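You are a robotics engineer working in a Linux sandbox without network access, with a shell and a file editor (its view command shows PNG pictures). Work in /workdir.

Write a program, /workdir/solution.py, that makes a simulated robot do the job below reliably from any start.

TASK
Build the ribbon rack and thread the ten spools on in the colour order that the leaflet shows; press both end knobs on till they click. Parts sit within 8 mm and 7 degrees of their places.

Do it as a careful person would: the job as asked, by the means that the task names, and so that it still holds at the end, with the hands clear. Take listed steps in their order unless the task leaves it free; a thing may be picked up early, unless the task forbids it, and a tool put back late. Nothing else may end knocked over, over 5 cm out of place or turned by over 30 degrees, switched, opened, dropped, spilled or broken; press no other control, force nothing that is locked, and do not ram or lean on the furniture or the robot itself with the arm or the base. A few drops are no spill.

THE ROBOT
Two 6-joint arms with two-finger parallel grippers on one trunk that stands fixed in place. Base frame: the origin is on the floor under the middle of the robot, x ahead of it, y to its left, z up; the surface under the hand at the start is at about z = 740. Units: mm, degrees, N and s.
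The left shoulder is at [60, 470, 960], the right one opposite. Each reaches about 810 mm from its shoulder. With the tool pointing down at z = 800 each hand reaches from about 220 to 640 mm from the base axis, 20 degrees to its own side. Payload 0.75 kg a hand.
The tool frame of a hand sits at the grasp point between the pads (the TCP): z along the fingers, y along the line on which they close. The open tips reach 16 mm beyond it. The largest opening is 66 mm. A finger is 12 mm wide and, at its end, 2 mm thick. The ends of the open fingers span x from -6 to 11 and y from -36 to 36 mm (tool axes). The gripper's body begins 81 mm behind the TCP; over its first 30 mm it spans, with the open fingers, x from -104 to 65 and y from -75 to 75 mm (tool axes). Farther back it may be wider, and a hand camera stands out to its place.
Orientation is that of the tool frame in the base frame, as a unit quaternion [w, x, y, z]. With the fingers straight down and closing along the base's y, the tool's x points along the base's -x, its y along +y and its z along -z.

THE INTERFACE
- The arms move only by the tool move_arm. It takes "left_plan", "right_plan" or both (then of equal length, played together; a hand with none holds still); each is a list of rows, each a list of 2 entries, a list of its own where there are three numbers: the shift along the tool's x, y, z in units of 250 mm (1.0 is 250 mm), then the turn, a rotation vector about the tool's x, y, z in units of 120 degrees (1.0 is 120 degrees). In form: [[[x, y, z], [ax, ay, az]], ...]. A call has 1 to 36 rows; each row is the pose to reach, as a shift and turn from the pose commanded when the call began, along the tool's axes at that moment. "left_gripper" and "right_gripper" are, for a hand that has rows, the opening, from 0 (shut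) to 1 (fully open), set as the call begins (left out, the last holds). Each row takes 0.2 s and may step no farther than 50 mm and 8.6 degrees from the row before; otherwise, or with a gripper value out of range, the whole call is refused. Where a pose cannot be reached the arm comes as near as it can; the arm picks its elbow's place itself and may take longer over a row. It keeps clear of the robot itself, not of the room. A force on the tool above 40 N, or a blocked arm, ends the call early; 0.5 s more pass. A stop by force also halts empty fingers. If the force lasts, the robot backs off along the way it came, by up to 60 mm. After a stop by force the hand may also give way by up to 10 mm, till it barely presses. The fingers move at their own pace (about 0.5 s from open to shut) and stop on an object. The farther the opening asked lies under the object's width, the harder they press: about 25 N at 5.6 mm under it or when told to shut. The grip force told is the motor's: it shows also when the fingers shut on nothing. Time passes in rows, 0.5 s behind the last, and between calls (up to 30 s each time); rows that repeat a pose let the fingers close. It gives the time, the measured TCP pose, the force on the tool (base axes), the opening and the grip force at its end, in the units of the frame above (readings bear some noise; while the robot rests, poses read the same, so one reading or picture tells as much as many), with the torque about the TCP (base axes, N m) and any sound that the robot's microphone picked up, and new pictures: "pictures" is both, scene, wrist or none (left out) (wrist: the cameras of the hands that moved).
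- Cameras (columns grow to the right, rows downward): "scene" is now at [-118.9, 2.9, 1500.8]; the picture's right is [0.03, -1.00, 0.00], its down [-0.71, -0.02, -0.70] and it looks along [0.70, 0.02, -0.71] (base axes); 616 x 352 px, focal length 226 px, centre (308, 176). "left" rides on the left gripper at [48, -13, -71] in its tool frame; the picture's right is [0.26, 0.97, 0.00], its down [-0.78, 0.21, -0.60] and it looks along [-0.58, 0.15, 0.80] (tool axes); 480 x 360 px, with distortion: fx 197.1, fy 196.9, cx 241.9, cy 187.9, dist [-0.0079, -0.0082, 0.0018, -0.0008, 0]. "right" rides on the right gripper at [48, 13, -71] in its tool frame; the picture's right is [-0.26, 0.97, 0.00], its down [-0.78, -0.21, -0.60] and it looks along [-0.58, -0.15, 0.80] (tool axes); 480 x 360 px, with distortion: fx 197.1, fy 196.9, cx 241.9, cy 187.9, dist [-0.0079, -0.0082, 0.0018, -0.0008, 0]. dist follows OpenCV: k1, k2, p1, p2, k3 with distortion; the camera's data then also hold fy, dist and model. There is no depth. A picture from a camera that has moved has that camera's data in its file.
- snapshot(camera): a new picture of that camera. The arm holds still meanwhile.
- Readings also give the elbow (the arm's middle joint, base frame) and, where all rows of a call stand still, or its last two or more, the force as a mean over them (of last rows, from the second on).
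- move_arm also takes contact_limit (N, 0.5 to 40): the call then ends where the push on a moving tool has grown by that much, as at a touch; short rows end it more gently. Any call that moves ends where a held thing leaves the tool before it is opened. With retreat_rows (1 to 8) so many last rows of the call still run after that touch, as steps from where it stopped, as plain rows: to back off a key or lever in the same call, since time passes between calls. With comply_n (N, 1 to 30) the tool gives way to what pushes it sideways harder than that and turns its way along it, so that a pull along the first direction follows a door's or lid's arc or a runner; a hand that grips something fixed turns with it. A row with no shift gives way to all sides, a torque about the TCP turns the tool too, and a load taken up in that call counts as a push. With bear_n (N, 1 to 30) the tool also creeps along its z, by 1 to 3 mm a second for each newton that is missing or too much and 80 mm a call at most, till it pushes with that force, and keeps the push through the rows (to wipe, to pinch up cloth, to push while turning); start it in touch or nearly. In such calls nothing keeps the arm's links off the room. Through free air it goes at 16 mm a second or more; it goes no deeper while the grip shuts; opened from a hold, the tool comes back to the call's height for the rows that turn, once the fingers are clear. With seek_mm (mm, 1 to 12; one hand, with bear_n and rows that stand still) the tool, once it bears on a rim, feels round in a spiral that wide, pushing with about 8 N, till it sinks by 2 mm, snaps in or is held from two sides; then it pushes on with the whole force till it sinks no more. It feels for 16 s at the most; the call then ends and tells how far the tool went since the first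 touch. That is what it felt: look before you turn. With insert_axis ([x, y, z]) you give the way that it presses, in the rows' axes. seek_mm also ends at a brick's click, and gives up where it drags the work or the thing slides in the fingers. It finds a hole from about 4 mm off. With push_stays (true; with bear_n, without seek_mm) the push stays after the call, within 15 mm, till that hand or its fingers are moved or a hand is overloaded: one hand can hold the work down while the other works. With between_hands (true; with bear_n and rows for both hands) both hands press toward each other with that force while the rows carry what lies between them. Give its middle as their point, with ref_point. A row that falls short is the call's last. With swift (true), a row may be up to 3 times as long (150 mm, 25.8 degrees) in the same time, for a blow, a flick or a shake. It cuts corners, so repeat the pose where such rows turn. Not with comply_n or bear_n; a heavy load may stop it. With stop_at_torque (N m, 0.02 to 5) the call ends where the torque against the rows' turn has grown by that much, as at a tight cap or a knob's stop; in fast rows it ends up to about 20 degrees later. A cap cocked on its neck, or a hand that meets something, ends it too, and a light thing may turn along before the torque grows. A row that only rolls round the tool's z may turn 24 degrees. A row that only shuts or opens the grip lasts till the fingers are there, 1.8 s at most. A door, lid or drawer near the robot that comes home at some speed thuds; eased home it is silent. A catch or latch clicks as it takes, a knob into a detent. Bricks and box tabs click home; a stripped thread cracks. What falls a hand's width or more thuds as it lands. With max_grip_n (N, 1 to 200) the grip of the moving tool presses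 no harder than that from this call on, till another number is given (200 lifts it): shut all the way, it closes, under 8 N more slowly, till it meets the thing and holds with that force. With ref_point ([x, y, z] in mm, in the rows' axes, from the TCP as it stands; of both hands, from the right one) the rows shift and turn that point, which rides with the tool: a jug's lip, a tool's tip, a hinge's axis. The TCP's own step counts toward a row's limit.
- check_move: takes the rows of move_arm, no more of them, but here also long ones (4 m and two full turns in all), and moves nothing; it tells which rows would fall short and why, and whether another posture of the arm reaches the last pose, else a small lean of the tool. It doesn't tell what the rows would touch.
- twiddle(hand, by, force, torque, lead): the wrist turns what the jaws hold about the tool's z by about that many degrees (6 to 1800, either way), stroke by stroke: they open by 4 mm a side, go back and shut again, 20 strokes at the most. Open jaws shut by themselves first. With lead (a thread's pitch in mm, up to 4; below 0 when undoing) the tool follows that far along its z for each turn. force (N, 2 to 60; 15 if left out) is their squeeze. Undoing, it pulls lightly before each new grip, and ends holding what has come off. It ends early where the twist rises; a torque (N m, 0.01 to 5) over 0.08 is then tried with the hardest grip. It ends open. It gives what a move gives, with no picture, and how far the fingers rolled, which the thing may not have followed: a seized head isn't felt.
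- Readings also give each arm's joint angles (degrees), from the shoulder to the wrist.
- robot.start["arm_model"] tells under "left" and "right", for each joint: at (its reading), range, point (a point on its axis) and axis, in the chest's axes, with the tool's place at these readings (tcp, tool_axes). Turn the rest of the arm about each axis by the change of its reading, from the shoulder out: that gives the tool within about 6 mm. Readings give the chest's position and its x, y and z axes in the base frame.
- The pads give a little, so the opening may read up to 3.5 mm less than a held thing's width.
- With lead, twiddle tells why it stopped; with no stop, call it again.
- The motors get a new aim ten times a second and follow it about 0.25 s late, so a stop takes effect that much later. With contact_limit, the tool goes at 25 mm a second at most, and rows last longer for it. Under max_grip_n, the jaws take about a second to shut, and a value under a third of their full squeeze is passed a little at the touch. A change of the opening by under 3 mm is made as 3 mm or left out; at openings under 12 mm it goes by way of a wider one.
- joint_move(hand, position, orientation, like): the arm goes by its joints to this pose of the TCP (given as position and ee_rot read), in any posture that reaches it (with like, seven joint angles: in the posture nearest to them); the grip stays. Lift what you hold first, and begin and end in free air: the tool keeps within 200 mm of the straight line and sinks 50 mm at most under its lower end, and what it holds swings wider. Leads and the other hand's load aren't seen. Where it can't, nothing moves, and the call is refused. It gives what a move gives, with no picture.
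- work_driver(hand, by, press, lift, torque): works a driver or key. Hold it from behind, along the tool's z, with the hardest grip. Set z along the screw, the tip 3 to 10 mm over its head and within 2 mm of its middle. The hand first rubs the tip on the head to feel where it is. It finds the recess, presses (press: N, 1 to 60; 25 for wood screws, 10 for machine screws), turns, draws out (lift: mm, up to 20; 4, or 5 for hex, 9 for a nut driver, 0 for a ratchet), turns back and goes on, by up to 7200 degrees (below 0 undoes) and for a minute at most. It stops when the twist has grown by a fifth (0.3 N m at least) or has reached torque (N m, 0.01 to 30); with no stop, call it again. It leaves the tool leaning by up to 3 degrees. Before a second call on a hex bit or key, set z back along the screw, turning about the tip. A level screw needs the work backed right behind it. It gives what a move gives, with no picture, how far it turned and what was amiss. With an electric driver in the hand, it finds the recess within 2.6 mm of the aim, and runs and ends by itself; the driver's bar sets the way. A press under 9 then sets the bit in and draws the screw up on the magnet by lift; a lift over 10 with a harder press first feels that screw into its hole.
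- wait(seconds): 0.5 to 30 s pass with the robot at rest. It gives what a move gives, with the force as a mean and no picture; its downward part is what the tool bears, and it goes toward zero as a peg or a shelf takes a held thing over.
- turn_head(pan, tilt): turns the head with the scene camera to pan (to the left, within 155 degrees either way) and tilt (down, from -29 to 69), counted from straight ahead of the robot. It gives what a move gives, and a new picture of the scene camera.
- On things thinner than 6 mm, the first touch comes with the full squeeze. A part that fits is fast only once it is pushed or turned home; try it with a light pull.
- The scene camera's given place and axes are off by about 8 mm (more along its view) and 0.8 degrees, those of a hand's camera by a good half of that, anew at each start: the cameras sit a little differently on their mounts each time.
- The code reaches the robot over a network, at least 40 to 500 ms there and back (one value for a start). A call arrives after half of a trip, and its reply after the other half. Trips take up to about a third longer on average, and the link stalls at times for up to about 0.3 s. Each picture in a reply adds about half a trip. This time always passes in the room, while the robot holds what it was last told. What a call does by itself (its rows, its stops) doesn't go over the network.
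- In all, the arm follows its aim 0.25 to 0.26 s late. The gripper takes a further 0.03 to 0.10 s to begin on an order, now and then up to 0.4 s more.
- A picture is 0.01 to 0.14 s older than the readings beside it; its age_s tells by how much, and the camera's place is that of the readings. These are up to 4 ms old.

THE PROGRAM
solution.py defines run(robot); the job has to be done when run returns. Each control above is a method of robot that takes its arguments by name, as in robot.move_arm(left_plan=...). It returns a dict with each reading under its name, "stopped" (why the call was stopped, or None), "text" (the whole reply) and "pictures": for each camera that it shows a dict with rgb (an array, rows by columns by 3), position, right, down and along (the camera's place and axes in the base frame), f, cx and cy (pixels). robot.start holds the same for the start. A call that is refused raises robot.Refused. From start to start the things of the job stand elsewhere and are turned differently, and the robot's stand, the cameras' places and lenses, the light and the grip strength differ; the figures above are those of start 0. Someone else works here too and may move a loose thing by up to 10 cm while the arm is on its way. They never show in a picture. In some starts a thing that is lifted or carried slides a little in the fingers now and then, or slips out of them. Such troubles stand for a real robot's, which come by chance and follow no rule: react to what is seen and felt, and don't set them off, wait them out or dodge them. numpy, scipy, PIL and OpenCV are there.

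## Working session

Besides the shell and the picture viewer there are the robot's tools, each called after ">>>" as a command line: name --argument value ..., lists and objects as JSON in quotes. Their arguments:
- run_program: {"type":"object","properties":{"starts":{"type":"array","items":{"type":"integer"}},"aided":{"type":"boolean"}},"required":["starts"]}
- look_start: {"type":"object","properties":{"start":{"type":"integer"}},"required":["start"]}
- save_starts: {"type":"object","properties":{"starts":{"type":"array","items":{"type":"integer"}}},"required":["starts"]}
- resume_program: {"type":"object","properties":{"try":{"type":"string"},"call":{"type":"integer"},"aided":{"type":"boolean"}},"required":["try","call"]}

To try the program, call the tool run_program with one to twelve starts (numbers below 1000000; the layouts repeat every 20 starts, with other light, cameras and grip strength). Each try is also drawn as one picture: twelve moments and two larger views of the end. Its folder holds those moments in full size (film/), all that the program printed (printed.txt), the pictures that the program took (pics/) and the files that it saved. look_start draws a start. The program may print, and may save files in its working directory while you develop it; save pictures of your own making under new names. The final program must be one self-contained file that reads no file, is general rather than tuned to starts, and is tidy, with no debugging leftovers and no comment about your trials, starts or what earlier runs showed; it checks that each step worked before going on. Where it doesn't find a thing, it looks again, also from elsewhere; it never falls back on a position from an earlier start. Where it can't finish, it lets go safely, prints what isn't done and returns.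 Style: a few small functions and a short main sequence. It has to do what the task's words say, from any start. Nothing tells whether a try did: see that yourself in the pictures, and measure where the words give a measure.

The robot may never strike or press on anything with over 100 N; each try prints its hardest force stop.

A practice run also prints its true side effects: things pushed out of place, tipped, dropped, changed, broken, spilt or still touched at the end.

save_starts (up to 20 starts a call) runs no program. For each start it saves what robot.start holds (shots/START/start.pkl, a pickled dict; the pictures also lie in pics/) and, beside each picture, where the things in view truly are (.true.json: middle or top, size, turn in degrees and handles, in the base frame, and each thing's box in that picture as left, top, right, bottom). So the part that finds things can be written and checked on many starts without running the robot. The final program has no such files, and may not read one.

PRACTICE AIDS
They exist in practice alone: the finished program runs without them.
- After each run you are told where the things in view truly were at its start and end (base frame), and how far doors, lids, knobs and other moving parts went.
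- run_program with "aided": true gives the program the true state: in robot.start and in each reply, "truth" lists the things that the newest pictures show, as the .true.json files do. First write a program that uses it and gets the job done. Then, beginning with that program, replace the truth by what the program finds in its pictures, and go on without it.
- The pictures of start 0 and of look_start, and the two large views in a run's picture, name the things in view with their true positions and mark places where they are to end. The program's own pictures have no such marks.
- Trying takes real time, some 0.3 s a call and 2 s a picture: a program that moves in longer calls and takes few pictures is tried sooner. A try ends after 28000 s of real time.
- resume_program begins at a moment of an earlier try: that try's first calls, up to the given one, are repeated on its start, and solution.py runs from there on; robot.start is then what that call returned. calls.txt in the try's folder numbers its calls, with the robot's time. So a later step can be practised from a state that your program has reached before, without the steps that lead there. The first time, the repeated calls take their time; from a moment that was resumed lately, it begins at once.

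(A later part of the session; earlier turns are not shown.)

```bash
cd /workdir && sed -n 1400,1790p main.py
```

```text
                                         room[-1] + rate * norm((path - goal) * LEVERS, axis=1)) for rate in (.3, .07))
            costs.append(len(path) + 8 * np.maximum(np.minimum(wanted, 20) - room, 0).max()
                         + 1e4 * (room < np.minimum(needed - 1, 4)).any())
            if costs[-1] == len(path) and len(costs) == 1:
                break
        if min(costs) > 1e4:
            raise Failure("no free way")
        if not arm.follow(arm.glide(routes[np.argmin(costs)]), **options):
            raise Failure("the arm was stopped on its way")

    def back_off(self, arm):
        """Takes a hand out of a tight place by the freest of a few straight moves."""
        ways = [back(HOVER), inv(arm.tool.pose) @ pose(HOVER * Z) @ arm.tool.pose]
        paths = [between(arm.tool.pose, arm.tool.pose @ way, 7) for way in ways]
        rooms = [clearance(self.obstacles(arm), path, hand_points(round(arm.opening))).sum()
                 - 100 * np.isinf(strain(arm.angles_for(path))).sum() for path in paths]
        if min(rooms) < 7 * 25:
            arm.follow(arm.angles_for(paths[np.argmax(rooms)]), free=False)

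    def park(self, arm):
        if abs(arm.angles - PARKED).max() > 3:
            self.travel(arm, PARKED)
        arm.synchronise()

    def slide(self, arm, T, pace=15, **options):
        """Moves the tool straight to a pose through free air."""
        if not arm.follow(arm.line(T, pace), **options):
            raise Failure("the arm was stopped on its way")


# ---------------------------------------------------------------- picking and handing over

HANDOVER = 4  # what a handover costs beside a poor posture or a tight fit
SPARE = 16  # how much wider than a part the fingers are before they shut on it
STAGE = (380, 0, 920)  # a place in free air that both hands reach well


def leaning_cost(tools):
    return (angle(tools[..., :3, 2], -Z) / 70) ** 4


def askew(stances):
    """The cost of each stance of a part for leaning away from the first one."""
    return 150 * (1 - abs(stances[:, :3, 1] @ stances[0, :3, 1]))


def grip_costs(bench, arm, part, goals, spare, ignore):
    """The cost of each grip (columns) in each stance of a part (rows), over some goals.
    A goal is a pose in all its stances. At the last goal the hand also has to come or go."""
    tools = [stances[:, None] @ part.grips for stances in goals]
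    cost = leaning_cost(tools[-1]) + askew(goals[-1])[:, None]
    for T, weight in [(T, 1 / len(tools)) for T in tools] + [(tools[-1] @ back(mm), .3) for mm in (HOVER / 2, HOVER)]:
        cost[cost > 8] = np.inf
        for width in np.unique(part.widths):
            good = np.isfinite(cost) & (part.widths == width)
            cost[good] += weight * bench.cost(arm, T[good], min(width + spare, OPEN), ignore)
    return cost


def placing_costs(bench, arm, part, goals):
    """What each grip costs for bringing a part to some goals."""
    able = goals and arm.side in part.placers
    cost = grip_costs(bench, arm, part, goals, 10, [part, arm.other.tool]).min(0) if able else np.inf
    return part.costs + np.minimum(cost, 3 * HANDOVER)


def second_grips(part, hold, width, costs):
    """The cost of each stance and grip while another hand has the part by `hold`."""
    cost = np.tile(np.where(costs < costs.min() + 3, costs, np.inf), (len(part.symmetries), 1))
    holds = part.symmetries[:, None] @ part.grips
    cost[angle(holds[..., :3, 2], hold[:3, 2]) < 60] = np.inf
    first = [Frame("hand", None, hold, hand_shapes(round(opening))) for opening in (width, width + 10)]
    for mm, own in itertools.product((0, 20), np.unique(part.widths)):
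        good = np.isfinite(cost) & (part.widths == own)
        for opening, hand in ((min(own + SPARE, OPEN), first[0]), (own, first[1])):
            cost[good] += crowding(clearance([hand], holds[good] @ back(mm), hand_points(round(opening))) - 4) / 2
    return cost


def taking_costs(bench, arm, part, spare):
    """The cost of each stance and grip for picking a part up.
    A knob lies so low that the fingers could catch on its rails as they shut."""
    stances = part.pose @ part.symmetries
    cost = grip_costs(bench, arm, part, [pose(40 * Z) @ stances, stances], spare, [arm.other.tool])
    if part in (rod.knob for rod in bench.rods):
        for width in np.unique(part.widths):
            good = np.isfinite(cost) & (part.widths == width)
            room = clearance([bench.rails], (stances[:, None] @ part.grips)[good], hand_points(round(width)), 3)
            cost[good] += np.where(room < 2.5, np.inf, 0)
    return cost


def choose(bench, part, goals, spare):
    """The hand, its pose on the part and the part's width there that best suit picking and placing."""
    placing = {arm: placing_costs(bench, arm, part, goals) for arm in bench.arms}
    options = []
    for arm in bench.arms:
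        take = taking_costs(bench, arm, part, spare)
        holds = part.symmetries[take.argmin(0)] @ part.grips
        options += zip(take.min(0) + placing[arm], take.min(0) + part.costs, itertools.repeat(arm), holds, part.widths)
    totals, takes = np.transpose([option[:2] for option in options])
    for k in np.argsort(takes)[:16]:
        arm, hold, width = options[k][2:]
        if takes[k] + HANDOVER + placing[arm.other].min() < totals.min():
            totals[k] = min(totals[k], takes[k] + HANDOVER + second_grips(part, hold, width, placing[arm.other]).min())
    return options[best(totals)][2:]


def inspect(bench, arm, part, hover):
    """Takes the open hand to a pose near a part, and makes sure of the part from there."""
    bench.travel(arm, arm.angles_for(part.pose @ hover), opening=OPEN, look=True)
    if not bench.confirm(part):
        bench.travel(arm, arm.angles_for(part.pose @ hover))


def shut_on(bench, arm, part, hold, width, spare=SPARE):
    """Shuts the fingers on a part, coming from the place above its grip."""
    bench.slide(arm, part.pose @ hold @ back(22), opening=width + spare, look=True)
    bench.look(arm)
    bench.slide(arm, part.pose @ hold @ back(4), 10)
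    arm.settle(2)
    bench.slide(arm, part.pose @ hold, 5)
    arm.settle(1.3)
    arm.send([arm.command] * 3, opening=0)
    if not arm.holds(width):
        arm.send([arm.command] * 3, opening=width + spare)
        bench.belief.loosen(part, spread(3, 5))
        part.costs = part.costs + RANDOM.uniform(0, 1, len(part.costs))  # so that other grips get their turn
        raise Failure(f"the fingers missed the {part.name}")
    arm.width = width


def grasp(bench, arm, part, hold, *widths):
    shut_on(bench, arm, part, hold, *widths)
    bench.belief.attach(part, arm.tool)
    part.local = pose(-(part.local @ hold)[1, 3] * Y) @ part.local  # the fingers centre it
    bench.belief.loosen(part, spread((.7, 1, .7), (.8, .7, .8)), axes=arm.tool.pose)
    arm.held = part


def let_go(bench, arm, hover=HOVER):
    """Opens the fingers and draws the hand back."""
    arm.held = None
    arm.send([arm.command] * 2, opening=arm.width + 14)
    bench.slide(arm, arm.tool.pose @ back(hover), look=True)


def witness(bench, arm):
    """Lets the other hand look at the held part from the side, where a slip shows best.
    A rod is held up between the arms for that, since its tilt takes a close view."""
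    if arm.held in bench.rods:
        bench.travel(arm, arm.angles_for(pose(STAGE, -45 * np.sign(arm.origin[1, 3]) * X) @ DOWN))
    bench.belief.loosen(arm.held, SLIP, axes=arm.tool.pose)
    edgewise = (arm.tool.pose @ ROLLS[::2])[:, :3, 0]
    bench.view(arm.other, arm.held.middle(), 190, list(edgewise), 25, arm.held)
    bench.park(arm.other)


def pick(bench, part, goals):
    for arm in bench.arms:
        if arm.held:
            put_down(bench, arm)
    try:
        spare = SPARE
        arm, hold, width = choose(bench, part, goals, spare)
    except Failure:
        spare = SPARE / 2
        arm, hold, width = choose(bench, part, goals, spare)
    bench.park(arm.other)
    inspect(bench, arm, part, hold @ back(HOVER))
    grasp(bench, arm, part, hold, width, spare)
    bench.slide(arm, pose(45 * Z) @ arm.tool.pose, 10, look=True)
    bench.look(arm)
    if part in bench.rods:
        witness(bench, arm)
    return arm


def meeting(bench, giver, holds, costs):
    """The pose of the held part at which the other hand best takes it, and which of some holds it uses."""
    taker, part = giver.other, giver.held
    places = combinations((300, 370, 440), (-60, 0, 60), (900, 950))
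    poses = pose(np.resize(places, (5400, 3)), Rotation.random(5400, random_state=0).as_rotvec(degrees=True))
    tools = {giver: poses @ inv(part.local) + 0 * holds[:, None], taker: poses @ holds[:, None]}
    stations = [(arm, T @ back(mm)) for arm, T in tools.items() for mm in (0, HOVER)]
    cost = costs[:, None] + sum(strain(arm.angles_for(T)) + leaning_cost(T) / 8 for arm, T in stations) / 2
    few = np.unravel_index(np.argsort(cost, axis=None)[:200], cost.shape)
    k = best(cost[few] + sum(bench.cost(arm, T[few], OPEN, [part, arm.other.tool], 10) for arm, T in stations))
    return poses[few[1][k]], few[0][k]


def hand_over(bench, giver, goals):
    """Passes the held part to the other hand, by the grip that is best for bringing it to some goals."""
    taker, part = giver.other, giver.held
    placing = placing_costs(bench, taker, part, goals)
    if goals and placing.min() >= 3 * HANDOVER:  # only the giver can place it, so it has to come back
        first = placing_costs(bench, giver, part, goals)
        placing = part.costs / 3 + [second_grips(part, *grip, first).min() for grip in zip(part.grips, part.widths)]
    cost = second_grips(part, inv(part.local), giver.width, placing)
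    stances, grips = np.unravel_index(np.argsort(cost, axis=None)[:12], cost.shape)
    holds = part.symmetries[stances] @ part.grips[grips]
    T, k = meeting(bench, giver, holds, cost[stances, grips])
    bench.park(taker)
    bench.travel(giver, giver.angles_for(tool_for(giver, T)), look=True)
    bench.look(giver)
    bench.travel(taker, taker.angles_for(part.pose @ holds[k] @ back(HOVER)), opening=OPEN, look=True)
    bench.look(taker)
    grasp(bench, taker, part, holds[k], part.widths[grips[k]])
    let_go(bench, giver)
    bench.belief.loosen(part, SLIP / 3, axes=taker.tool.pose)
    bench.park(giver)
    bench.look(taker)
    return taker


def tool_for(arm, T):
    """Where the tool has to be for its part to be at T."""
    return T @ inv(arm.held.local)


def stance_costs(bench, arm, goals):
    """What it costs to bring the held part to some goals, in each of their stances."""
    if arm.side not in arm.held.placers:
        return np.full(len(goals[0]), np.inf)
    tools = [tool_for(arm, stances) for stances in goals]
    cost = sum(bench.cost(arm, T, arm.width + 7, [arm.other.tool]) for T in tools) / len(tools)
    cost += .3 * bench.cost(arm, tools[-1] @ back(HOVER), arm.width + 10, [arm.other.tool])
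    return cost + leaning_cost(tools[-1]) + askew(goals[-1])


def bring(bench, part, goals):
    """Brings a part to the first of some goals, in a hand that can take it on through the others."""
    arm = next((arm for arm in bench.arms if arm.held is part), None) or pick(bench, part, goals)
    cost = stance_costs(bench, arm, goals)
    for _ in range(2):
        if cost.min() > HANDOVER and cost.min() > HANDOVER + placing_costs(bench, arm.other, part, goals).min():
            arm = hand_over(bench, arm, goals)
            cost = stance_costs(bench, arm, goals)
    bench.park(arm.other)
    bench.travel(arm, arm.angles_for(tool_for(arm, goals[0][best(cost)])), look=True)
    bench.look(arm)
    return arm


def put_down(bench, arm):
    """Lays the held part on a free spot of the mat."""
    part = arm.held
    stances = np.concatenate([pose(turn=rest) @ part.symmetries for rest in part.rests])
    stances = stances[np.argsort(leaning_cost(tool_for(arm, stances)))[:4]]
    corners = placed(stances, part.corners)
    stances = pose(-np.c_[corners.mean(1)[:, :2], corners[..., 2].min(1)]) @ stances
    count = 1000
    drops = RANDOM.choice((3, 8, 14), count)
    spots = np.transpose([RANDOM.uniform(low + 30, high - 30, count) for low, high in MAT] + [drops])
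    poses = bench.kit.pose @ pose(spots, np.outer(RANDOM.uniform(0, 360, count), Z)) @ np.resize(stances, (count, 4, 4))
    tools = tool_for(arm, poses)
    obstacles = bench.obstacles(arm, [bench.kit])[1:] + [bench.rails]
    cost = drops / 3 + leaning_cost(tools) + bench.cost(arm, tools, arm.width + 14)
    cost += 2 * crowding(clearance(obstacles, pose(np.outer(2 - drops, Z)) @ poses, part.skin[0]))
    T = tools[best(cost)]
    bench.travel(arm, arm.angles_for(pose(40 * Z) @ T))
    bench.slide(arm, pose(-2 * Z) @ T, 8)
    bench.belief.attach(part, bench.kit)
    bench.belief.loosen(part, spread(3, 4))
    let_go(bench, arm)
    if len(part.rests) > 1:  # it may have tipped over
        bench.lose(part)


# ---------------------------------------------------------------- leading parts in

def sideways(way):
    """Unit vectors across a way: a zero one first, then up, down and to both sides."""
    up = unit(np.cross(way, X)) * np.sign(np.cross(way, X) @ (0, .1, 1))
    return np.array([0 * up, up, -up, np.cross(way, up), np.cross(up, way)])


class Seat:
    """A part's place on another one and the straight way into it. `lead` is the part's leading point,
    which meets the way's mouth `depth` mm before the place and may be `play` mm off to go in.
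    A part with wide holes may take one of several `leans` on its way."""

    def __init__(self, part, parent, place, way, lead, depth, play, leans=(0,)):
        self.part, self.parent, self.local = part, parent, pose(place)
        self.way, self.lead, self.depth, self.play = way, lead * way, depth, play
        self.stances = np.concatenate([turned(X, lean) @ part.symmetries for lean in leans])

    def pose(self, short=0.):
        return self.parent.pose @ self.local @ pose(-short * self.way)

    def goals(self, end=0):
        """The part's stances before the mouth and `end` mm short of the place."""
        return [self.pose(short) @ self.stances for short in (self.depth + 20, end)]

    def stance(self):
        """The stance that the part is nearest to."""
        return self.stances[np.trace(inv(self.pose() @ self.stances) @ self.part.pose, axis1=1, axis2=2).argmax()]

    def aim(self, short):
        """Where the part is led to, to be so far short of its place."""
        return self.pose(short) @ self.stance()

    def error(self):
        """How far the part's leading point is short of its place and to the side of its way, and the part's tilt."""
        T = inv(self.pose()) @ self.part.pose @ inv(self.stance())
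        shift = (T @ (*self.lead, 1))[:3] - self.lead
        return -shift @ self.way, norm(np.cross(shift, self.way)), angle(T[:3, :3] @ self.way, self.way)

    def direction(self):
        return self.pose()[:3, :3] @ self.way

    def mouth(self):
        return (self.pose(self.depth) @ (*self.lead, 1))[:3]


def advance(arm, seat, end, shift=0 * X, look=False):
    """Moves the held part along its way until it is `end` mm short of its seat. Tells whether it got there."""
    start = seat.error()[0]
    shorts = np.linspace(start, end, int(abs(start - end) / 4) + 2)[1:]
    path = arm.angles_for(np.array([tool_for(arm, pose(shift) @ seat.aim(short)) for short in shorts]))
    arm.follow(path, min(start, end) > seat.depth, look=look)
    return seat.error()[0] < end + 4


def feel(arm, seat):
    """Slides the held part around on the rim that it has met, ever wider. Returns the shift at which it sank in."""
    rim, across = seat.error()[0], sideways(seat.direction())[1::2]
    for k in range(7):
        shift = seat.play * (.35 + k / 10) * np.array([np.cos(1.25 * k), np.sin(1.25 * k)]) @ across
        advance(arm, seat, rim - 6, shift)
        if seat.error()[0] < rim - 3.3:
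            return shift


def creep(arm, seat, end):
    """Moves the held part past the mouth of its way in short steps. Tells whether it got in."""
    shift, start = 0 * X, seat.depth + 5
    for short in np.linspace(start, end, round((start - end) / max(seat.play, 2.7)) + 1):
        if short < seat.error()[0] and not advance(arm, seat, short, shift):
            shift = feel(arm, seat)
            if shift is None:
                return False
    return True


def lead_in(bench, arm, seat):
    """Aims the held part at the mouth of its way and leads it in a little. Tells whether it is in."""
    deep = min(12, .6 * seat.depth)
    for clear in (13, 8):
        advance(arm, seat, seat.depth + clear, look=True)
        bench.look(arm)
    entered = creep(arm, seat, seat.depth - deep)
    bench.touched()
    if entered:
        bench.belief.loosen(seat.part, SLIP / 4, axes=arm.tool.pose)
        bench.look(arm)
    return entered and seat.error()[0] < seat.depth - deep / 2


def back_out(bench, arm, seat):
    advance(arm, seat, seat.depth + 25, look=True)
    bench.look(arm)


def enter(bench, seat, end):
    """Leads a part into its way, by an arm that can take it on until it is `end` mm short of its seat.
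    After a miss it backs out and aims anew. Returns the arm."""
    for _ in range(3):
        arm = bring(bench, seat.part, seat.goals(end))
        if seat.part is bench.upright:  # it hides the slot from the hand that holds it
            witness(bench, arm)
        if lead_in(bench, arm, seat):
            return arm
        back_out(bench, arm, seat)
        witness(bench, arm)
    raise Failure(f"the {seat.part.name} does not go in")


def feed(arm, start, stroke, mouth, step=11):
    """Moves the tool from a pose by a stroke, in short steps. Where it catches, it backs off and tries
    again, tilted a little about the mouth of the way. Returns how much of the stroke is left."""
    way, distance = unit(stroke), norm(stroke)
    done = (arm.tool.pose - start)[:3, 3] @ way
    for side in np.vstack([1.2 * sideways(way), 2.6 * sideways(way)[1:]]):
        tilt = pose(mouth, np.cross(side, way)) @ pose(-mouth)
        gain = stride = 0
        while done < distance - 2.5 and gain >= stride / 2:
            stride = min(step, distance - done)
            arm.follow(arm.line(tilt @ pose((done + stride) * way) @ start, 4), free=False)
            gain = (arm.tool.pose - start)[:3, 3] @ way - done
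            done += gain
```

```bash
cd /workdir && sed -n 1790,2170p main.py
```

```text
            done += gain
        if done > distance - 4:
            break
        done -= 3
        arm.follow(arm.line(pose(done * way) @ start, 2), free=False)
    return distance - done


def insert(bench, arm, seat, end):
    """Leads the held part on along its way until it is `end` mm short of its seat."""
    short = seat.error()[0]
    feed(arm, tool_for(arm, seat.aim(short)), (short - end) * seat.direction(), seat.mouth())
    bench.touched()


def withdraw(bench, arm, seat, reason):
    """Takes the held part out of its way again."""
    bench.belief.loosen(seat.part, SLIP, axes=arm.tool.pose)
    back_out(bench, arm, seat)
    raise Failure(f"the {seat.part.name} {reason}")


def deposit(bench, arm, seat, short=None):
    """Eases off, and notes that the held part now rests in its way, where it is or so far short of its seat."""
    arm.relax()
    T = seat.pose(seat.error()[0] if short is None else short)
    bench.belief.attach(seat.part, seat.parent)
    bench.belief.put(seat.part, T, spread(1, 1))


def borne(arm, slack):
    """Lowers the held part and tells whether it came to rest on something, within some slack."""
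    start = arm.tool.pose
    arm.follow(arm.line(pose(-(slack + 10) * Z) @ start, 3), free=False)
    sunk = start[2, 3] - arm.tool.pose[2, 3]
    arm.follow(arm.line(pose(-slack / 2 * Z) @ start, 3), free=False)
    return sunk < slack + 6.5


# ---------------------------------------------------------------- pushing

@functools.cache
def pokes():
    """Tool poses in which the shut fingertips touch the origin from the side of +y, and their costs."""
    turns = combinations(range(0, 360, 10), (0, 15, 30, 40, 50, 60), range(0, 360, 30))
    poses = turned(Y, turns[:, 0]) @ turned(X, 90 + turns[:, 1]) @ turned(Z, turns[:, 2])
    tips = combinations(FINGER[0][1], (-2, 2), [TIP])
    weights = np.exp(-placed(poses, tips)[..., 1])
    return poses @ pose(-weights @ tips / weights.sum(1, keepdims=True)), (turns[:, 1] / 60) ** 2


def poke_for(bench, arm, rod):
    """The tool's pose on a rod in which the shut fingertips best push its head home."""
    poses, cost = pokes()
    poses = pose(HEAD_LENGTH * Y) @ poses
    cost = cost + leaning_cost(rod.pose @ poses)
    for out, hover, opening in ((0, 0, 0), (-rod.sticking_out(), 0, 0), (15, 0, 0), (15, 45, OPEN)):
        good = np.isfinite(cost)
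        tools = rod.pose @ pose(out * Y) @ poses[good] @ back(hover)
        cost[good] += bench.cost(arm, tools, opening, [arm.other.tool] + [rod] * (not hover))
    return poses[best(cost)]


@functools.cache
def clamps():
    """Tool poses on a rod in which the fingers hold its head, and their costs."""
    turns = combinations(range(0, 360, 10), range(0, 61, 5), (90, 270))
    poses = turned(Y, turns[:, 0]) @ turned(X, 90 + turns[:, 1]) @ turned(Z, turns[:, 2])
    return pose((HEAD_LENGTH - 9) * Y) @ poses @ back(TIP - 7), (turns[:, 1] / 60) ** 2


@contextlib.contextmanager
def backed(bench, rod):
    """For a while, the left hand holds a rod by its head and keeps that against the upright."""
    arm, hover, (holds, cost) = bench.left, 40, clamps()
    for mm, opening in ((0, KNOB_WIDTH + SPARE), (hover, OPEN)):
        cost = cost + bench.cost(arm, rod.pose @ holds @ back(mm), opening, [arm.other.tool])
    hold = holds[best(cost + leaning_cost(rod.pose @ holds))]
    inspect(bench, arm, rod, hold @ back(hover))
    shut_on(bench, arm, rod, hold, KNOB_WIDTH)
    try:
        arm.press(-4 * rod.pose[:3, 1], rod.along(HEAD_LENGTH))
        hang(bench, rod, 0, 1)
        bench.belief.loosen(rod.hole, spread(0, (.3, 0, .3)))
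        bench.touched()
        yield
    finally:
        arm.relax()
        hang(bench, rod, 1, 2)
        let_go(bench, arm, hover)
        bench.look(arm)


def squeeze(bench, rod):
    """Both hands push toward each other along a rod in short, ever firmer pushes, until there is a click."""
    way = rod.pose[:3, 1]
    forces = np.minimum.outer((12, 17, 22, 27, 31, 31), 6.2 * np.array([1, 2, 3, 4, 5, 5, 4, 3, 2, 1, 0]))
    for left, right in zip(bench.left.pushes(-way, forces), bench.right.pushes(way, forces)):
        together({bench.left: left, bench.right: right})
        if bench.right.clicked:
            break
    hang(bench, rod, 1, 2)
    bench.touched()


# ---------------------------------------------------------------- the steps of the leaflet

def fit_upright(bench):
    seat = Seat(bench.upright, bench.base, SLOT_FLOOR * Z, -Z, 0, BASE_TOP - SLOT_FLOOR, 2)
    arm = enter(bench, seat, 0)
    insert(bench, arm, seat, 0)
    arm.press(6 * seat.direction(), bench.upright.middle())
    if seat.error()[0] > 4:
        withdraw(bench, arm, seat, "jams in the slot")
    deposit(bench, arm, seat)
    let_go(bench, arm)
    bench.confirm(bench.upright)
    if seat.error()[0] > 3 or seat.error()[2] > 3.5:
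        raise Failure("the upright is not down in its slot")


def hang(bench, rod, out, doubt, front=-np.inf):
    """Notes that a rod has slid, with its spools, until its head is about `out` mm from the upright.
    Something may have pushed the spools back as far as `front`, counted along the rod from its tip."""
    way, rod.parent = max(out, 0) - rod.sticking_out(), rod.hole
    bench.belief.put(rod, rod.hole.pose @ pose((UPRIGHT_HALF + max(out, 0)) * Y), spread((.01, doubt, .01), .001))
    bench.belief.loosen(rod.hole, spread(0, (.15, 0, .2)))
    front += rod.local[1, 3] - ROD_LENGTH
    for k, spool in reversed(list(enumerate(spool for spool in rod.spools if spool.parent is rod.hole))):
        limit = -UPRIGHT_HALF - (k + .5) * SPOOL_WIDTH
        y = min(max(spool.local[1, 3] + way, front + SPOOL_WIDTH / 2), limit)
        slide = 1.5 + min(doubt, limit - y) / 2
        bench.belief.put(spool, rod.hole.pose @ pose((0, y, -SPOOL_PLAY)), spread((.3, slide, .2), (2, .1, 2)))
        front = y + SPOOL_WIDTH / 2


def push_home(bench, rod):
    """Pushes a rod in until its head meets the upright. The rods slide freely, so this is done more than once."""
    arm = bench.left
    if arm.held:
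        hand_over(bench, arm, [])
    bench.park(arm.other)
    bench.belief.loosen(rod, spread(3 * Y, 0))
    poke = poke_for(bench, arm, rod)
    near, clear = pose(4 * Y) @ poke, pose(15 * Y) @ poke
    inspect(bench, arm, rod, clear @ back(45))
    if rod.sticking_out() > 1:
        arm.send([arm.command] * 2, opening=0)
        bench.slide(arm, rod.pose @ clear)
        bench.slide(arm, rod.pose @ near, 4)
        arm.settle(2)
        start = rod.pose @ near
        hang(bench, rod, 0, 0)
        left = feed(arm, start, (rod.pose @ poke - start)[:3, 3], rod.along(-60))
        arm.press(-3 * rod.pose[:3, 1], rod.along(HEAD_LENGTH))
        arm.relax()
        hang(bench, rod, left - 2, 1.5)
        bench.touched()
        arm.follow(arm.line(rod.pose @ clear, 5), free=False)
        bench.slide(arm, rod.pose @ clear @ back(45))
        arm.send([arm.command] * 2, opening=OPEN, look=True)
        bench.look(arm)
    if rod.sticking_out() > 3:
        raise Failure(f"the {rod.name} does not go all the way in")


def fit_rod(bench, rod):
    if not rod.rides_on(bench.upright):
        seat = Seat(rod, bench.upright, rod.hole.local[:3, 3] + UPRIGHT_HALF * Y, -Y, ROD_LENGTH, ROD_LENGTH, 2.7)
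        arm = enter(bench, seat, 72)
        insert(bench, arm, seat, 72)
        if seat.error()[0] > ROD_LENGTH - 25:
            withdraw(bench, arm, seat, "catches in its hole")
        deposit(bench, arm, seat)
        let_go(bench, arm)
        bench.confirm(rod)
    push_home(bench, rod)


def threaded_depth(bench, arm, seat, rods):
    """Looks at some rods, since one that was missed has been pushed back.
    Returns how far the held part is on the rod that it is on the least."""
    for rod in rods:
        hang(bench, rod, rod.sticking_out() + 2, 7, seat.depth - seat.error()[0] - 4)
    if arm is bench.right:
        bench.view(bench.left, np.mean([rod.along(HEAD_LENGTH + 3) for rod in rods], axis=0), 200, [], 35)
        bench.park(bench.left)
    bench.look(arm)
    lead = seat.part.pose @ inv(seat.stance()) @ (*seat.lead, 1)
    return min((inv(rod.pose) @ lead)[1] + ROD_LENGTH for rod in rods)


def thread(bench, seat, rods, slack, least=None):
    """Threads a part on the ends of rods and feels that they bear it. Where a `least` depth is given,
    that is checked in a picture too. Returns the arm, which is yet to let go."""
    arm, deep = enter(bench, seat, 0), min(seat.depth, 18)
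    for depth in (deep, deep - 6):  # drawing back leaves behind a rod that was only pushed along
        advance(arm, seat, seat.depth - depth)
    if borne(arm, slack):
        insert(bench, arm, seat, 0)
        if threaded_depth(bench, arm, seat, rods) > least if least else seat.depth - seat.error()[0] > 20:
            deposit(bench, arm, seat)
            return arm
    for rod in rods:
        hang(bench, rod, max(rod.sticking_out(), deep / 2), deep / 2)
    withdraw(bench, arm, seat, "missed the rod")


def fit_spool(bench, rod, spool):
    if spool.parent is not rod.hole:
        if rod.sticking_out() > 5:
            push_home(bench, rod)
        half = SPOOL_WIDTH / 2
        deep, shallow = (Seat(spool, rod, (depth - half - ROD_LENGTH) * Y, Y, half, depth, 5) for depth in (40, 28))
        easy = any(placing_costs(bench, arm, spool, deep.goals()).min() < 2 for arm in bench.arms)
        arm = thread(bench, deep if easy else shallow, [rod], SPOOL_PLAY)
        bench.belief.attach(spool, rod.hole)
        hang(bench, rod, rod.sticking_out() + .7, 2)
        let_go(bench, arm)
    bench.confirm(spool)


def fit_tie(bench):
    if bench.tie.parent is not bench.upright:
        for rod in bench.rods:
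            push_home(bench, rod)
        tips = placed(inv(bench.upright.pose), [rod.along(-ROD_LENGTH) for rod in bench.rods]).mean(0)
        depth = KNOB_BORE + 2 * TIE_HALF + 1
        place = tips + (depth - TIE_HALF) * Y
        seat = Seat(bench.tie, bench.upright, place, Y, TIE_HALF, depth, 3.5, leans=(0, -6, 6, -12, 12))
        arm = thread(bench, seat, bench.rods, 1.8, 11)
        bench.belief.put(bench.tie, pose(-1.8 * Z) @ bench.tie.pose, spread(1, 1.5))
        let_go(bench, arm)
    bench.confirm(bench.tie)


def press_on(bench, rod):
    """One hand backs the rod while the other leads the knob on. Then both press, and the knob is held
    until it has clicked. It is led a little high, since a rod's tip gives way upward only."""
    depth = KNOB_BORE + 1
    seat = Seat(rod.knob, rod, (0, depth - KNOB_HALF - ROD_LENGTH, .7), Y, KNOB_HALF, depth, 3.5)
    for _ in range(3):
        arm = bring(bench, rod.knob, seat.goals(4))
        with backed(bench, rod):
            arm.clicked = False
            if lead_in(bench, arm, seat) and borne(arm, 1.5):
                insert(bench, arm, seat, 4)
                squeeze(bench, rod)
            if arm.clicked:
                deposit(bench, arm, seat, 0)
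                return let_go(bench, arm)
            bench.belief.loosen(rod.knob, SLIP / 2, axes=arm.tool.pose)
            back_out(bench, arm, seat)
        witness(bench, arm)
    raise Failure(f"the {rod.knob.name} does not click on")


def fit_knob(bench, rod):
    if rod.knob.parent is not rod:
        push_home(bench, rod)
        press_on(bench, rod)
    bench.confirm(rod.knob)


# ---------------------------------------------------------------- the job

TROUBLES = Failure, ArithmeticError, LookupError, ValueError


def survey(bench):
    """Finds the kit and calibrates both arms on it."""
    for arm in bench.arms:
        arm.synchronise()
        arm.follow(arm.glide([PARKED]))
    bench.find_kit()
    for arm, spots in ((bench.right, [(-90, -200), (-20, -270), (-100, -230)]),
                       (bench.left, [(-60, -20), (-90, 130), (30, 140), (-20, 170)])):
        bench.park(arm.other)
        bench.pictures, lines = [], []
        for spot in spots:
            fit = bench.view(arm, bench.at(*spot, 10), 310, lines, room=90)
        if bench.kit not in fit.present:
            raise Failure("the kit is not to be seen")


def look_over(bench):
    """Looks at the rack from two sides and makes sure of each part that does not show as it should."""
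    middle, lines = (bench.base.pose @ (0, -60, 70, 1))[:3], []
    arm = bench.nearer(middle)
    bench.park(arm.other)
    fits = [bench.view(arm, middle, 260, lines, room=50) for _ in range(2)]
    for part in bench.parts:
        seen, missed = (any(part in parts for parts in sets) for sets in zip(*[(f.present, f.absent) for f in fits]))
        if part.rides_on(bench.base) and missed and not seen:
            bench.confirm(part)


def finish(bench):
    for rod in bench.rods:
        push_home(bench, rod)
    look_over(bench)


def recover(bench, afresh):
    """After a failure: notes what has left the fingers, and takes both hands out of the way.
    To start afresh, a held part is laid down."""
    for arm in bench.arms:
        if arm.dropped:
            bench.belief.attach(arm.dropped, bench.kit)
            bench.lose(arm.dropped)
            arm.dropped = None
        arm.relax()
        bench.back_off(arm)
        if arm.held and afresh:
            put_down(bench, arm)
    bench.touched()


def leaflet(bench):
    """The steps in their order: each one's name, its function and that function's arguments."""
    far, near = bench.rods
    steps = [("kit found", survey), ("upright", fit_upright)] + [(rod.name, fit_rod, rod) for rod in bench.rods]
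    for pair in zip(near.spools, far.spools):
        steps += [(spool.name, fit_spool, rod, spool) for rod, spool in zip((near, far), pair)]
    steps += [("tie bar", fit_tie)] + [(rod.knob.name, fit_knob, rod) for rod in bench.rods]
    return steps + [("last check", finish)]


def still_open(bench):
    return [step for step in leaflet(bench) if step[0] not in bench.done]


def attempt(bench, failures):
    """Does the first step that is open, after finding whatever has gone astray."""
    if failures:
        recover(bench, afresh=failures % 2 == 0)
    if "kit found" in bench.done:
        for arm in bench.arms:
            if arm.adrift:
                bench.park(arm)
        for part in bench.parts:
            if not part.shapes:
                bench.find(part)
        if failures % 2:
            look_over(bench)
    name, step, *arguments = still_open(bench)[0]
    step(bench, *arguments)
    bench.done.add(name)


def clear_hands(bench):
    for _ in range(3):
        try:
            recover(bench, afresh=True)
            for arm in bench.arms:
                bench.park(arm)
            return
        except TROUBLES as trouble:
            print(f"The hands are not clear yet: {trouble}.")


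def run(robot):
    bench, in_a_row, in_all = Bench(robot), 0, 0
    while still_open(bench) and in_a_row < 8 and in_all < 30:
        try:
            attempt(bench, in_a_row)
            in_a_row = 0
        except TROUBLES as trouble:
            print(f"Trouble: {trouble}.")
            in_a_row, in_all = in_a_row + 1, in_all + 1
    clear_hands(bench)
    left = ", ".join(step[0] for step in still_open(bench))
    print(f"Not done: {left}." if left else "The rack is built.")
```

View /workdir/runs/051_start5011/film.png

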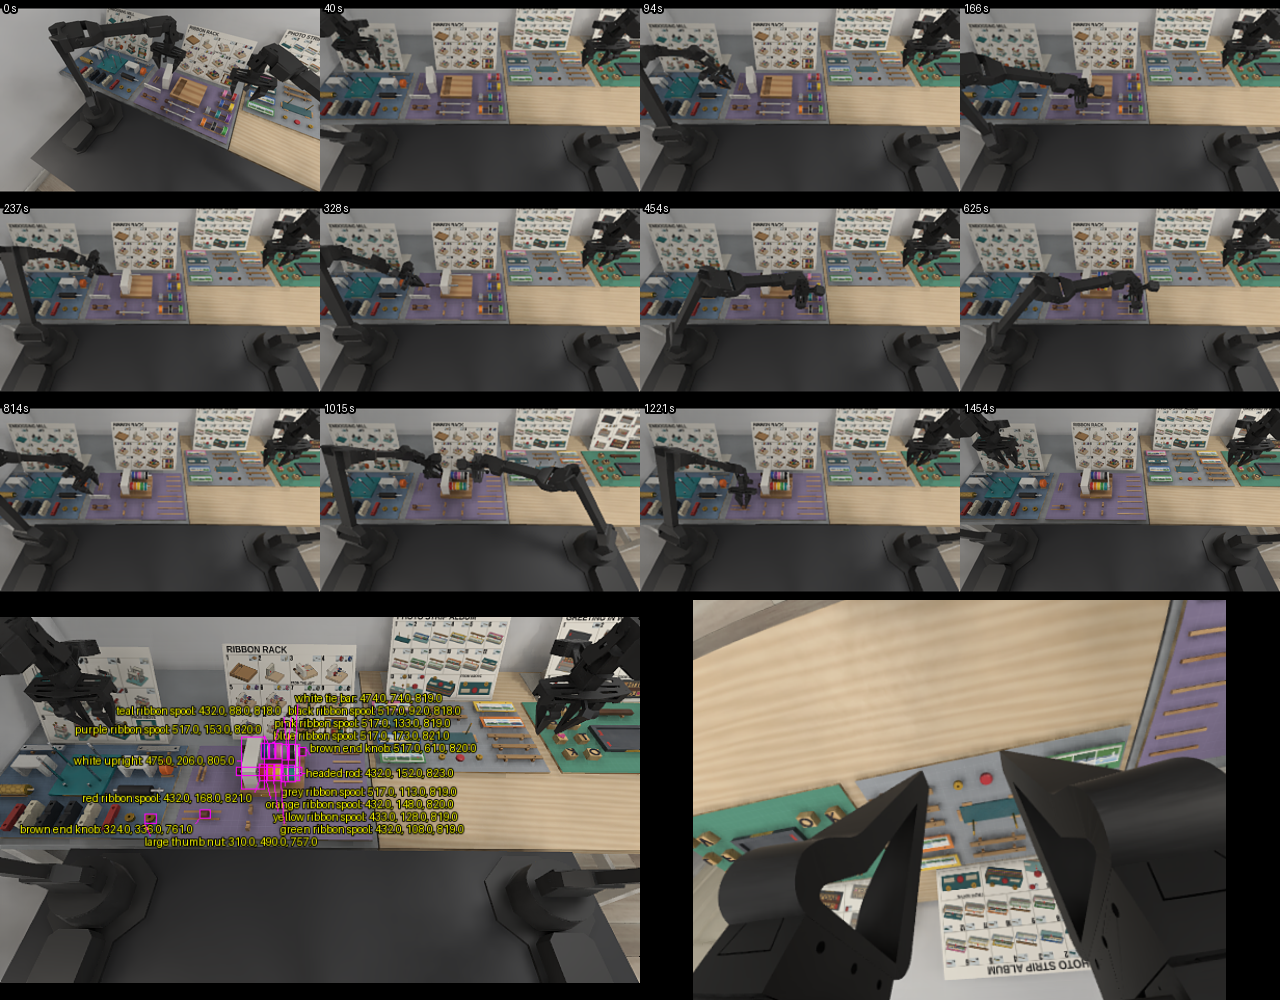

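```bash
cd /workdir && df -h . | tail -1; free -m; nproc; ls runs/ | tail -30; ls runs/051_start5011 runs/051_start5016; tail -130 runs/051_start5011/calls.txt | cut -c1-170; ls -la --time-style=full-iso runs/051_start50*/film.png
```

```text
/dev/vda        252G  5.1G   77G   7% /
               total        used        free      shared  buff/cache   available
Mem:            3984         346        3664          13         195        3638
Swap:              0           0           0
2
046_start1017
047_start2005
047_start2006
047_start2009
047_start2014
048_start3001
048_start3005
048_start3006
048_start3018
049_start3006
050_start4000
050_start4001
050_start4002
050_start4003
050_start4005
050_start4007
050_start4012
050_start4015
050_start4017
050_start4019
051_start5004
051_start5006
051_start5008
051_start5009
051_start5010
051_start5011
051_start5013
051_start5014
051_start5016
051_start5018
runs/051_start5011:
calls.txt
film
film.png
pics
printed.txt
solution.py

runs/051_start5016:
calls.txt
film
film.png
pics
printed.txt
solution.py
462 982.6 s move_arm
463 983.4 s move_arm
464 984.2 s move_arm
465 985.2 s move_arm
466 986.0 s move_arm
467 988.0 s move_arm
468 988.9 s move_arm
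469 989.9 s move_arm
470 991.1 s move_arm
471 992.1 s move_arm
472 993.5 s move_arm
473 994.5 s move_arm
474 995.6 s move_arm
475 996.7 s move_arm
476 997.9 s move_arm
477 998.9 s move_arm
478 1000.5 s move_arm
479 1001.7 s move_arm
480 1004.7 s move_arm
481 1007.5 s move_arm
482 1008.9 s move_arm
483 1010.1 s move_arm
484 1011.7 s move_arm
485 1013.2 s move_arm
486 1014.6 s move_arm
487 1015.8 s move_arm
488 1020.8 s move_arm
489 1022.2 s move_arm
490 1031.2 s move_arm
491 1033.7 s move_arm
492 1040.8 s move_arm
493 1047.8 s move_arm
494 1049.7 s move_arm
495 1051.1 s move_arm
496 1052.3 s move_arm
497 1053.5 s move_arm
498 1054.5 s move_arm
499 1056.3 s move_arm
500 1057.7 s move_arm
501 1058.9 s move_arm
502 1060.3 s move_arm
503 1062.5 s move_arm
504 1085.1 s move_arm
505 1086.1 s move_arm
506 1087.6 s move_arm
507 1092.9 s move_arm
508 1095.0 s move_arm
509 1096.4 s move_arm
510 1100.4 s move_arm
511 1105.2 s move_arm
512 1111.7 s move_arm
513 1113.1 s move_arm
514 1114.5 s move_arm
515 1122.2 s move_arm
516 1123.0 s joint_move
517 1130.7 s move_arm
518 1159.2 s move_arm
519 1161.2 s move_arm
520 1162.6 s move_arm
521 1163.3 s move_arm
522 1164.8 s move_arm
523 1166.1 s move_arm
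524 1167.5 s move_arm
525 1169.6 s move_arm
526 1171.0 s move_arm
527 1174.1 s move_arm
528 1178.2 s move_arm
529 1189.4 s move_arm
530 1191.1 s move_arm
531 1215.7 s move_arm
532 1217.4 s move_arm
533 1218.6 s move_arm
534 1219.4 s move_arm
535 1220.8 s move_arm
536 1223.1 s move_arm
537 1224.5 s move_arm
538 1226.5 s move_arm
539 1227.9 s move_arm
540 1234.8 s move_arm
541 1260.0 s move_arm
542 1262.0 s move_arm
543 1263.3 s move_arm
544 1264.1 s move_arm
545 1265.5 s move_arm
546 1267.7 s move_arm
547 1269.1 s move_arm
548 1271.1 s move_arm
549 1272.5 s move_arm
550 1275.8 s move_arm
551 1280.0 s move_arm
552 1289.4 s move_arm
553 1316.9 s move_arm
554 1321.5 s move_arm
555 1322.6 s move_arm
556 1327.0 s move_arm
557 1330.9 s move_arm
558 1332.3 s move_arm
559 1333.6 s move_arm
560 1334.4 s move_arm
561 1335.8 s move_arm
562 1338.0 s move_arm
563 1339.4 s move_arm
564 1341.4 s move_arm
565 1342.8 s move_arm
566 1353.2 s move_arm
567 1356.4 s move_arm
568 1384.3 s move_arm
569 1388.1 s move_arm
570 1390.0 s move_arm
571 1391.5 s move_arm
572 1392.3 s move_arm
573 1393.7 s move_arm
574 1395.1 s move_arm
575 1396.5 s move_arm
576 1398.5 s move_arm
577 1399.9 s move_arm
578 1404.0 s move_arm
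579 1407.3 s move_arm
580 1417.6 s move_arm
581 1418.6 s move_arm
582 1439.0 s move_arm
583 1441.1 s move_arm
584 1442.6 s move_arm
585 1443.4 s move_arm
586 1444.8 s move_arm
587 1446.2 s move_arm
588 1447.6 s move_arm
589 1449.6 s move_arm
590 1451.0 s move_arm
591 1454.2 s move_arm
-rw-r--r-- 1 agent agent 1525622 1970-01-01 00:00:00.000000000 +0000 runs/051_start5004/film.png
-rw-r--r-- 1 agent agent 1483809 1970-01-01 00:00:00.000000000 +0000 runs/051_start5006/film.png
-rw-r--r-- 1 agent agent 1464290 1970-01-01 00:00:00.000000000 +0000 runs/051_start5008/film.png
-rw-r--r-- 1 agent agent 1417788 1970-01-01 00:00:00.000000000 +0000 runs/051_start5009/film.png
-rw-r--r-- 1 agent agent 1403643 1970-01-01 00:00:00.000000000 +0000 runs/051_start5010/film.png
-rw-r--r-- 1 agent agent 1435571 1970-01-01 00:00:00.000000000 +0000 runs/051_start5011/film.png
-rw-r--r-- 1 agent agent 1413017 1970-01-01 00:00:00.000000000 +0000 runs/051_start5013/film.png
-rw-r--r-- 1 agent agent 1403281 1970-01-01 00:00:00.000000000 +0000 runs/051_start5014/film.png
-rw-r--r-- 1 agent agent 1468419 1970-01-01 00:00:00.000000000 +0000 runs/051_start5016/film.png
-rw-r--r-- 1 agent agent 1400416 1970-01-01 00:00:00.000000000 +0000 runs/051_start5018/film.png
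```

```bash
cd /workdir && ls runs/051_start5011/pics/*.png | tail -62 | xargs -n1 basename | tr '\n' ' '; cat tile.py; cat playback.py | head -70; cat res.py; cat full.py
```

```text
454_left.png 456_left.png 457_left.png 458_left.png 465_left.png 472_left.png 475_left.png 477_left.png 478_left.png 480_left.png 484_left.png 485_left.png 486_right.png 487_right.png 492_left.png 494_right.png 495_right.png 496_left.png 498_left.png 503_right.png 504_right.png 517_right.png 535_right.png 539_left.png 540_left.png 541_left.png 543_left.png 545_left.png 555_left.png 556_left.png 558_left.png 559_left.png 560_left.png 563_left.png 564_left.png 565_left.png 570_left.png 571_left.png 573_left.png 581_left.png 582_left.png 584_left.png 585_left.png 586_left.png 595_left.png 596_left.png 597_left.png 605_left.png 606_left.png 607_left.png 610_left.png 611_left.png 612_left.png 614_left.png 623_left.png 626_left.png 627_left.png 635_left.png 636_left.png 638_left.png 639_left.png 640_left.png import cv2,sys,numpy as np
# usage: tile.py out scale cols [-r] files...
out=sys.argv[1]; sc=float(sys.argv[2]); cols=int(sys.argv[3]); fs=sys.argv[4:]
rot=False
if fs[0]=='-r': rot=True; fs=fs[1:]
ims=[]
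for f in fs:
    im=cv2.imread(f)
    if rot: im=cv2.rotate(im,cv2.ROTATE_180)
    im=cv2.resize(im,None,fx=sc,fy=sc,interpolation=cv2.INTER_CUBIC if sc>1 else cv2.INTER_AREA)
    cv2.putText(im,f.split('/')[-1][:-4],(3,14),0,0.5,(0,255,255),1)
    ims.append(im)
h=max(i.shape[0] for i in ims); w=max(i.shape[1] for i in ims)
rows=(len(ims)+cols-1)//cols
o=np.zeros((rows*h,cols*w,3),np.uint8)
for k,im in enumerate(ims):
    o[k//cols*h:k//cols*h+im.shape[0],k%cols*w:k%cols*w+im.shape[1]]=im
cv2.imwrite(out,o)
"""playback.py RUN : runs that run's solution.py (with the present main.py) against its recorded replies."""
import sys, runpy, shutil
from devtools import *
import devtools
class Done(BaseException): pass
class Playback:
    class Refused(Exception): pass
    def __init__(s, folder):
        s.R = records(folder); s.start = unpack(s.R[0][2]); s.k = 0
    def __getattr__(s, name):
        def call(**kw):
            s.k += 1
            if s.k >= len(s.R): raise Done
            n, k, r = s.R[s.k]
            if n != name or set(k) != set(kw): print('diverged at', s.k, n, list(k), name, list(kw)); raise Done
            return unpack(r)
        return call
def play(run, source=None):
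    folder = os.path.abspath(glob.glob('/workdir/runs/' + run + '*')[0]); robot = Playback(folder)
    shutil.rmtree('/workdir/view/play', ignore_errors=True); os.makedirs('/workdir/view/play'); os.chdir('/workdir/view/play')
    try: runpy.run_path(source or folder + '/solution.py')['run'](robot)
    except Done: pass
if __name__ == '__main__': play(*sys.argv[1:])
import sys; sys.path.insert(0, '/workdir')
from devtools import *
import main as m
def run(robot):
    rec, bench = resume(m, robot, open('/workdir/mode.txt').read().strip())
    m.run(rec)
    log('END', rec.calls, rec.reply['time'])
import sys; sys.path.insert(0, '/workdir')
from devtools import *
import main as m
def run(robot):
    rec = Recorder(robot); instrument(m, rec)
    m.run(rec)
    log('END', rec.calls, rec.reply['time'])
```

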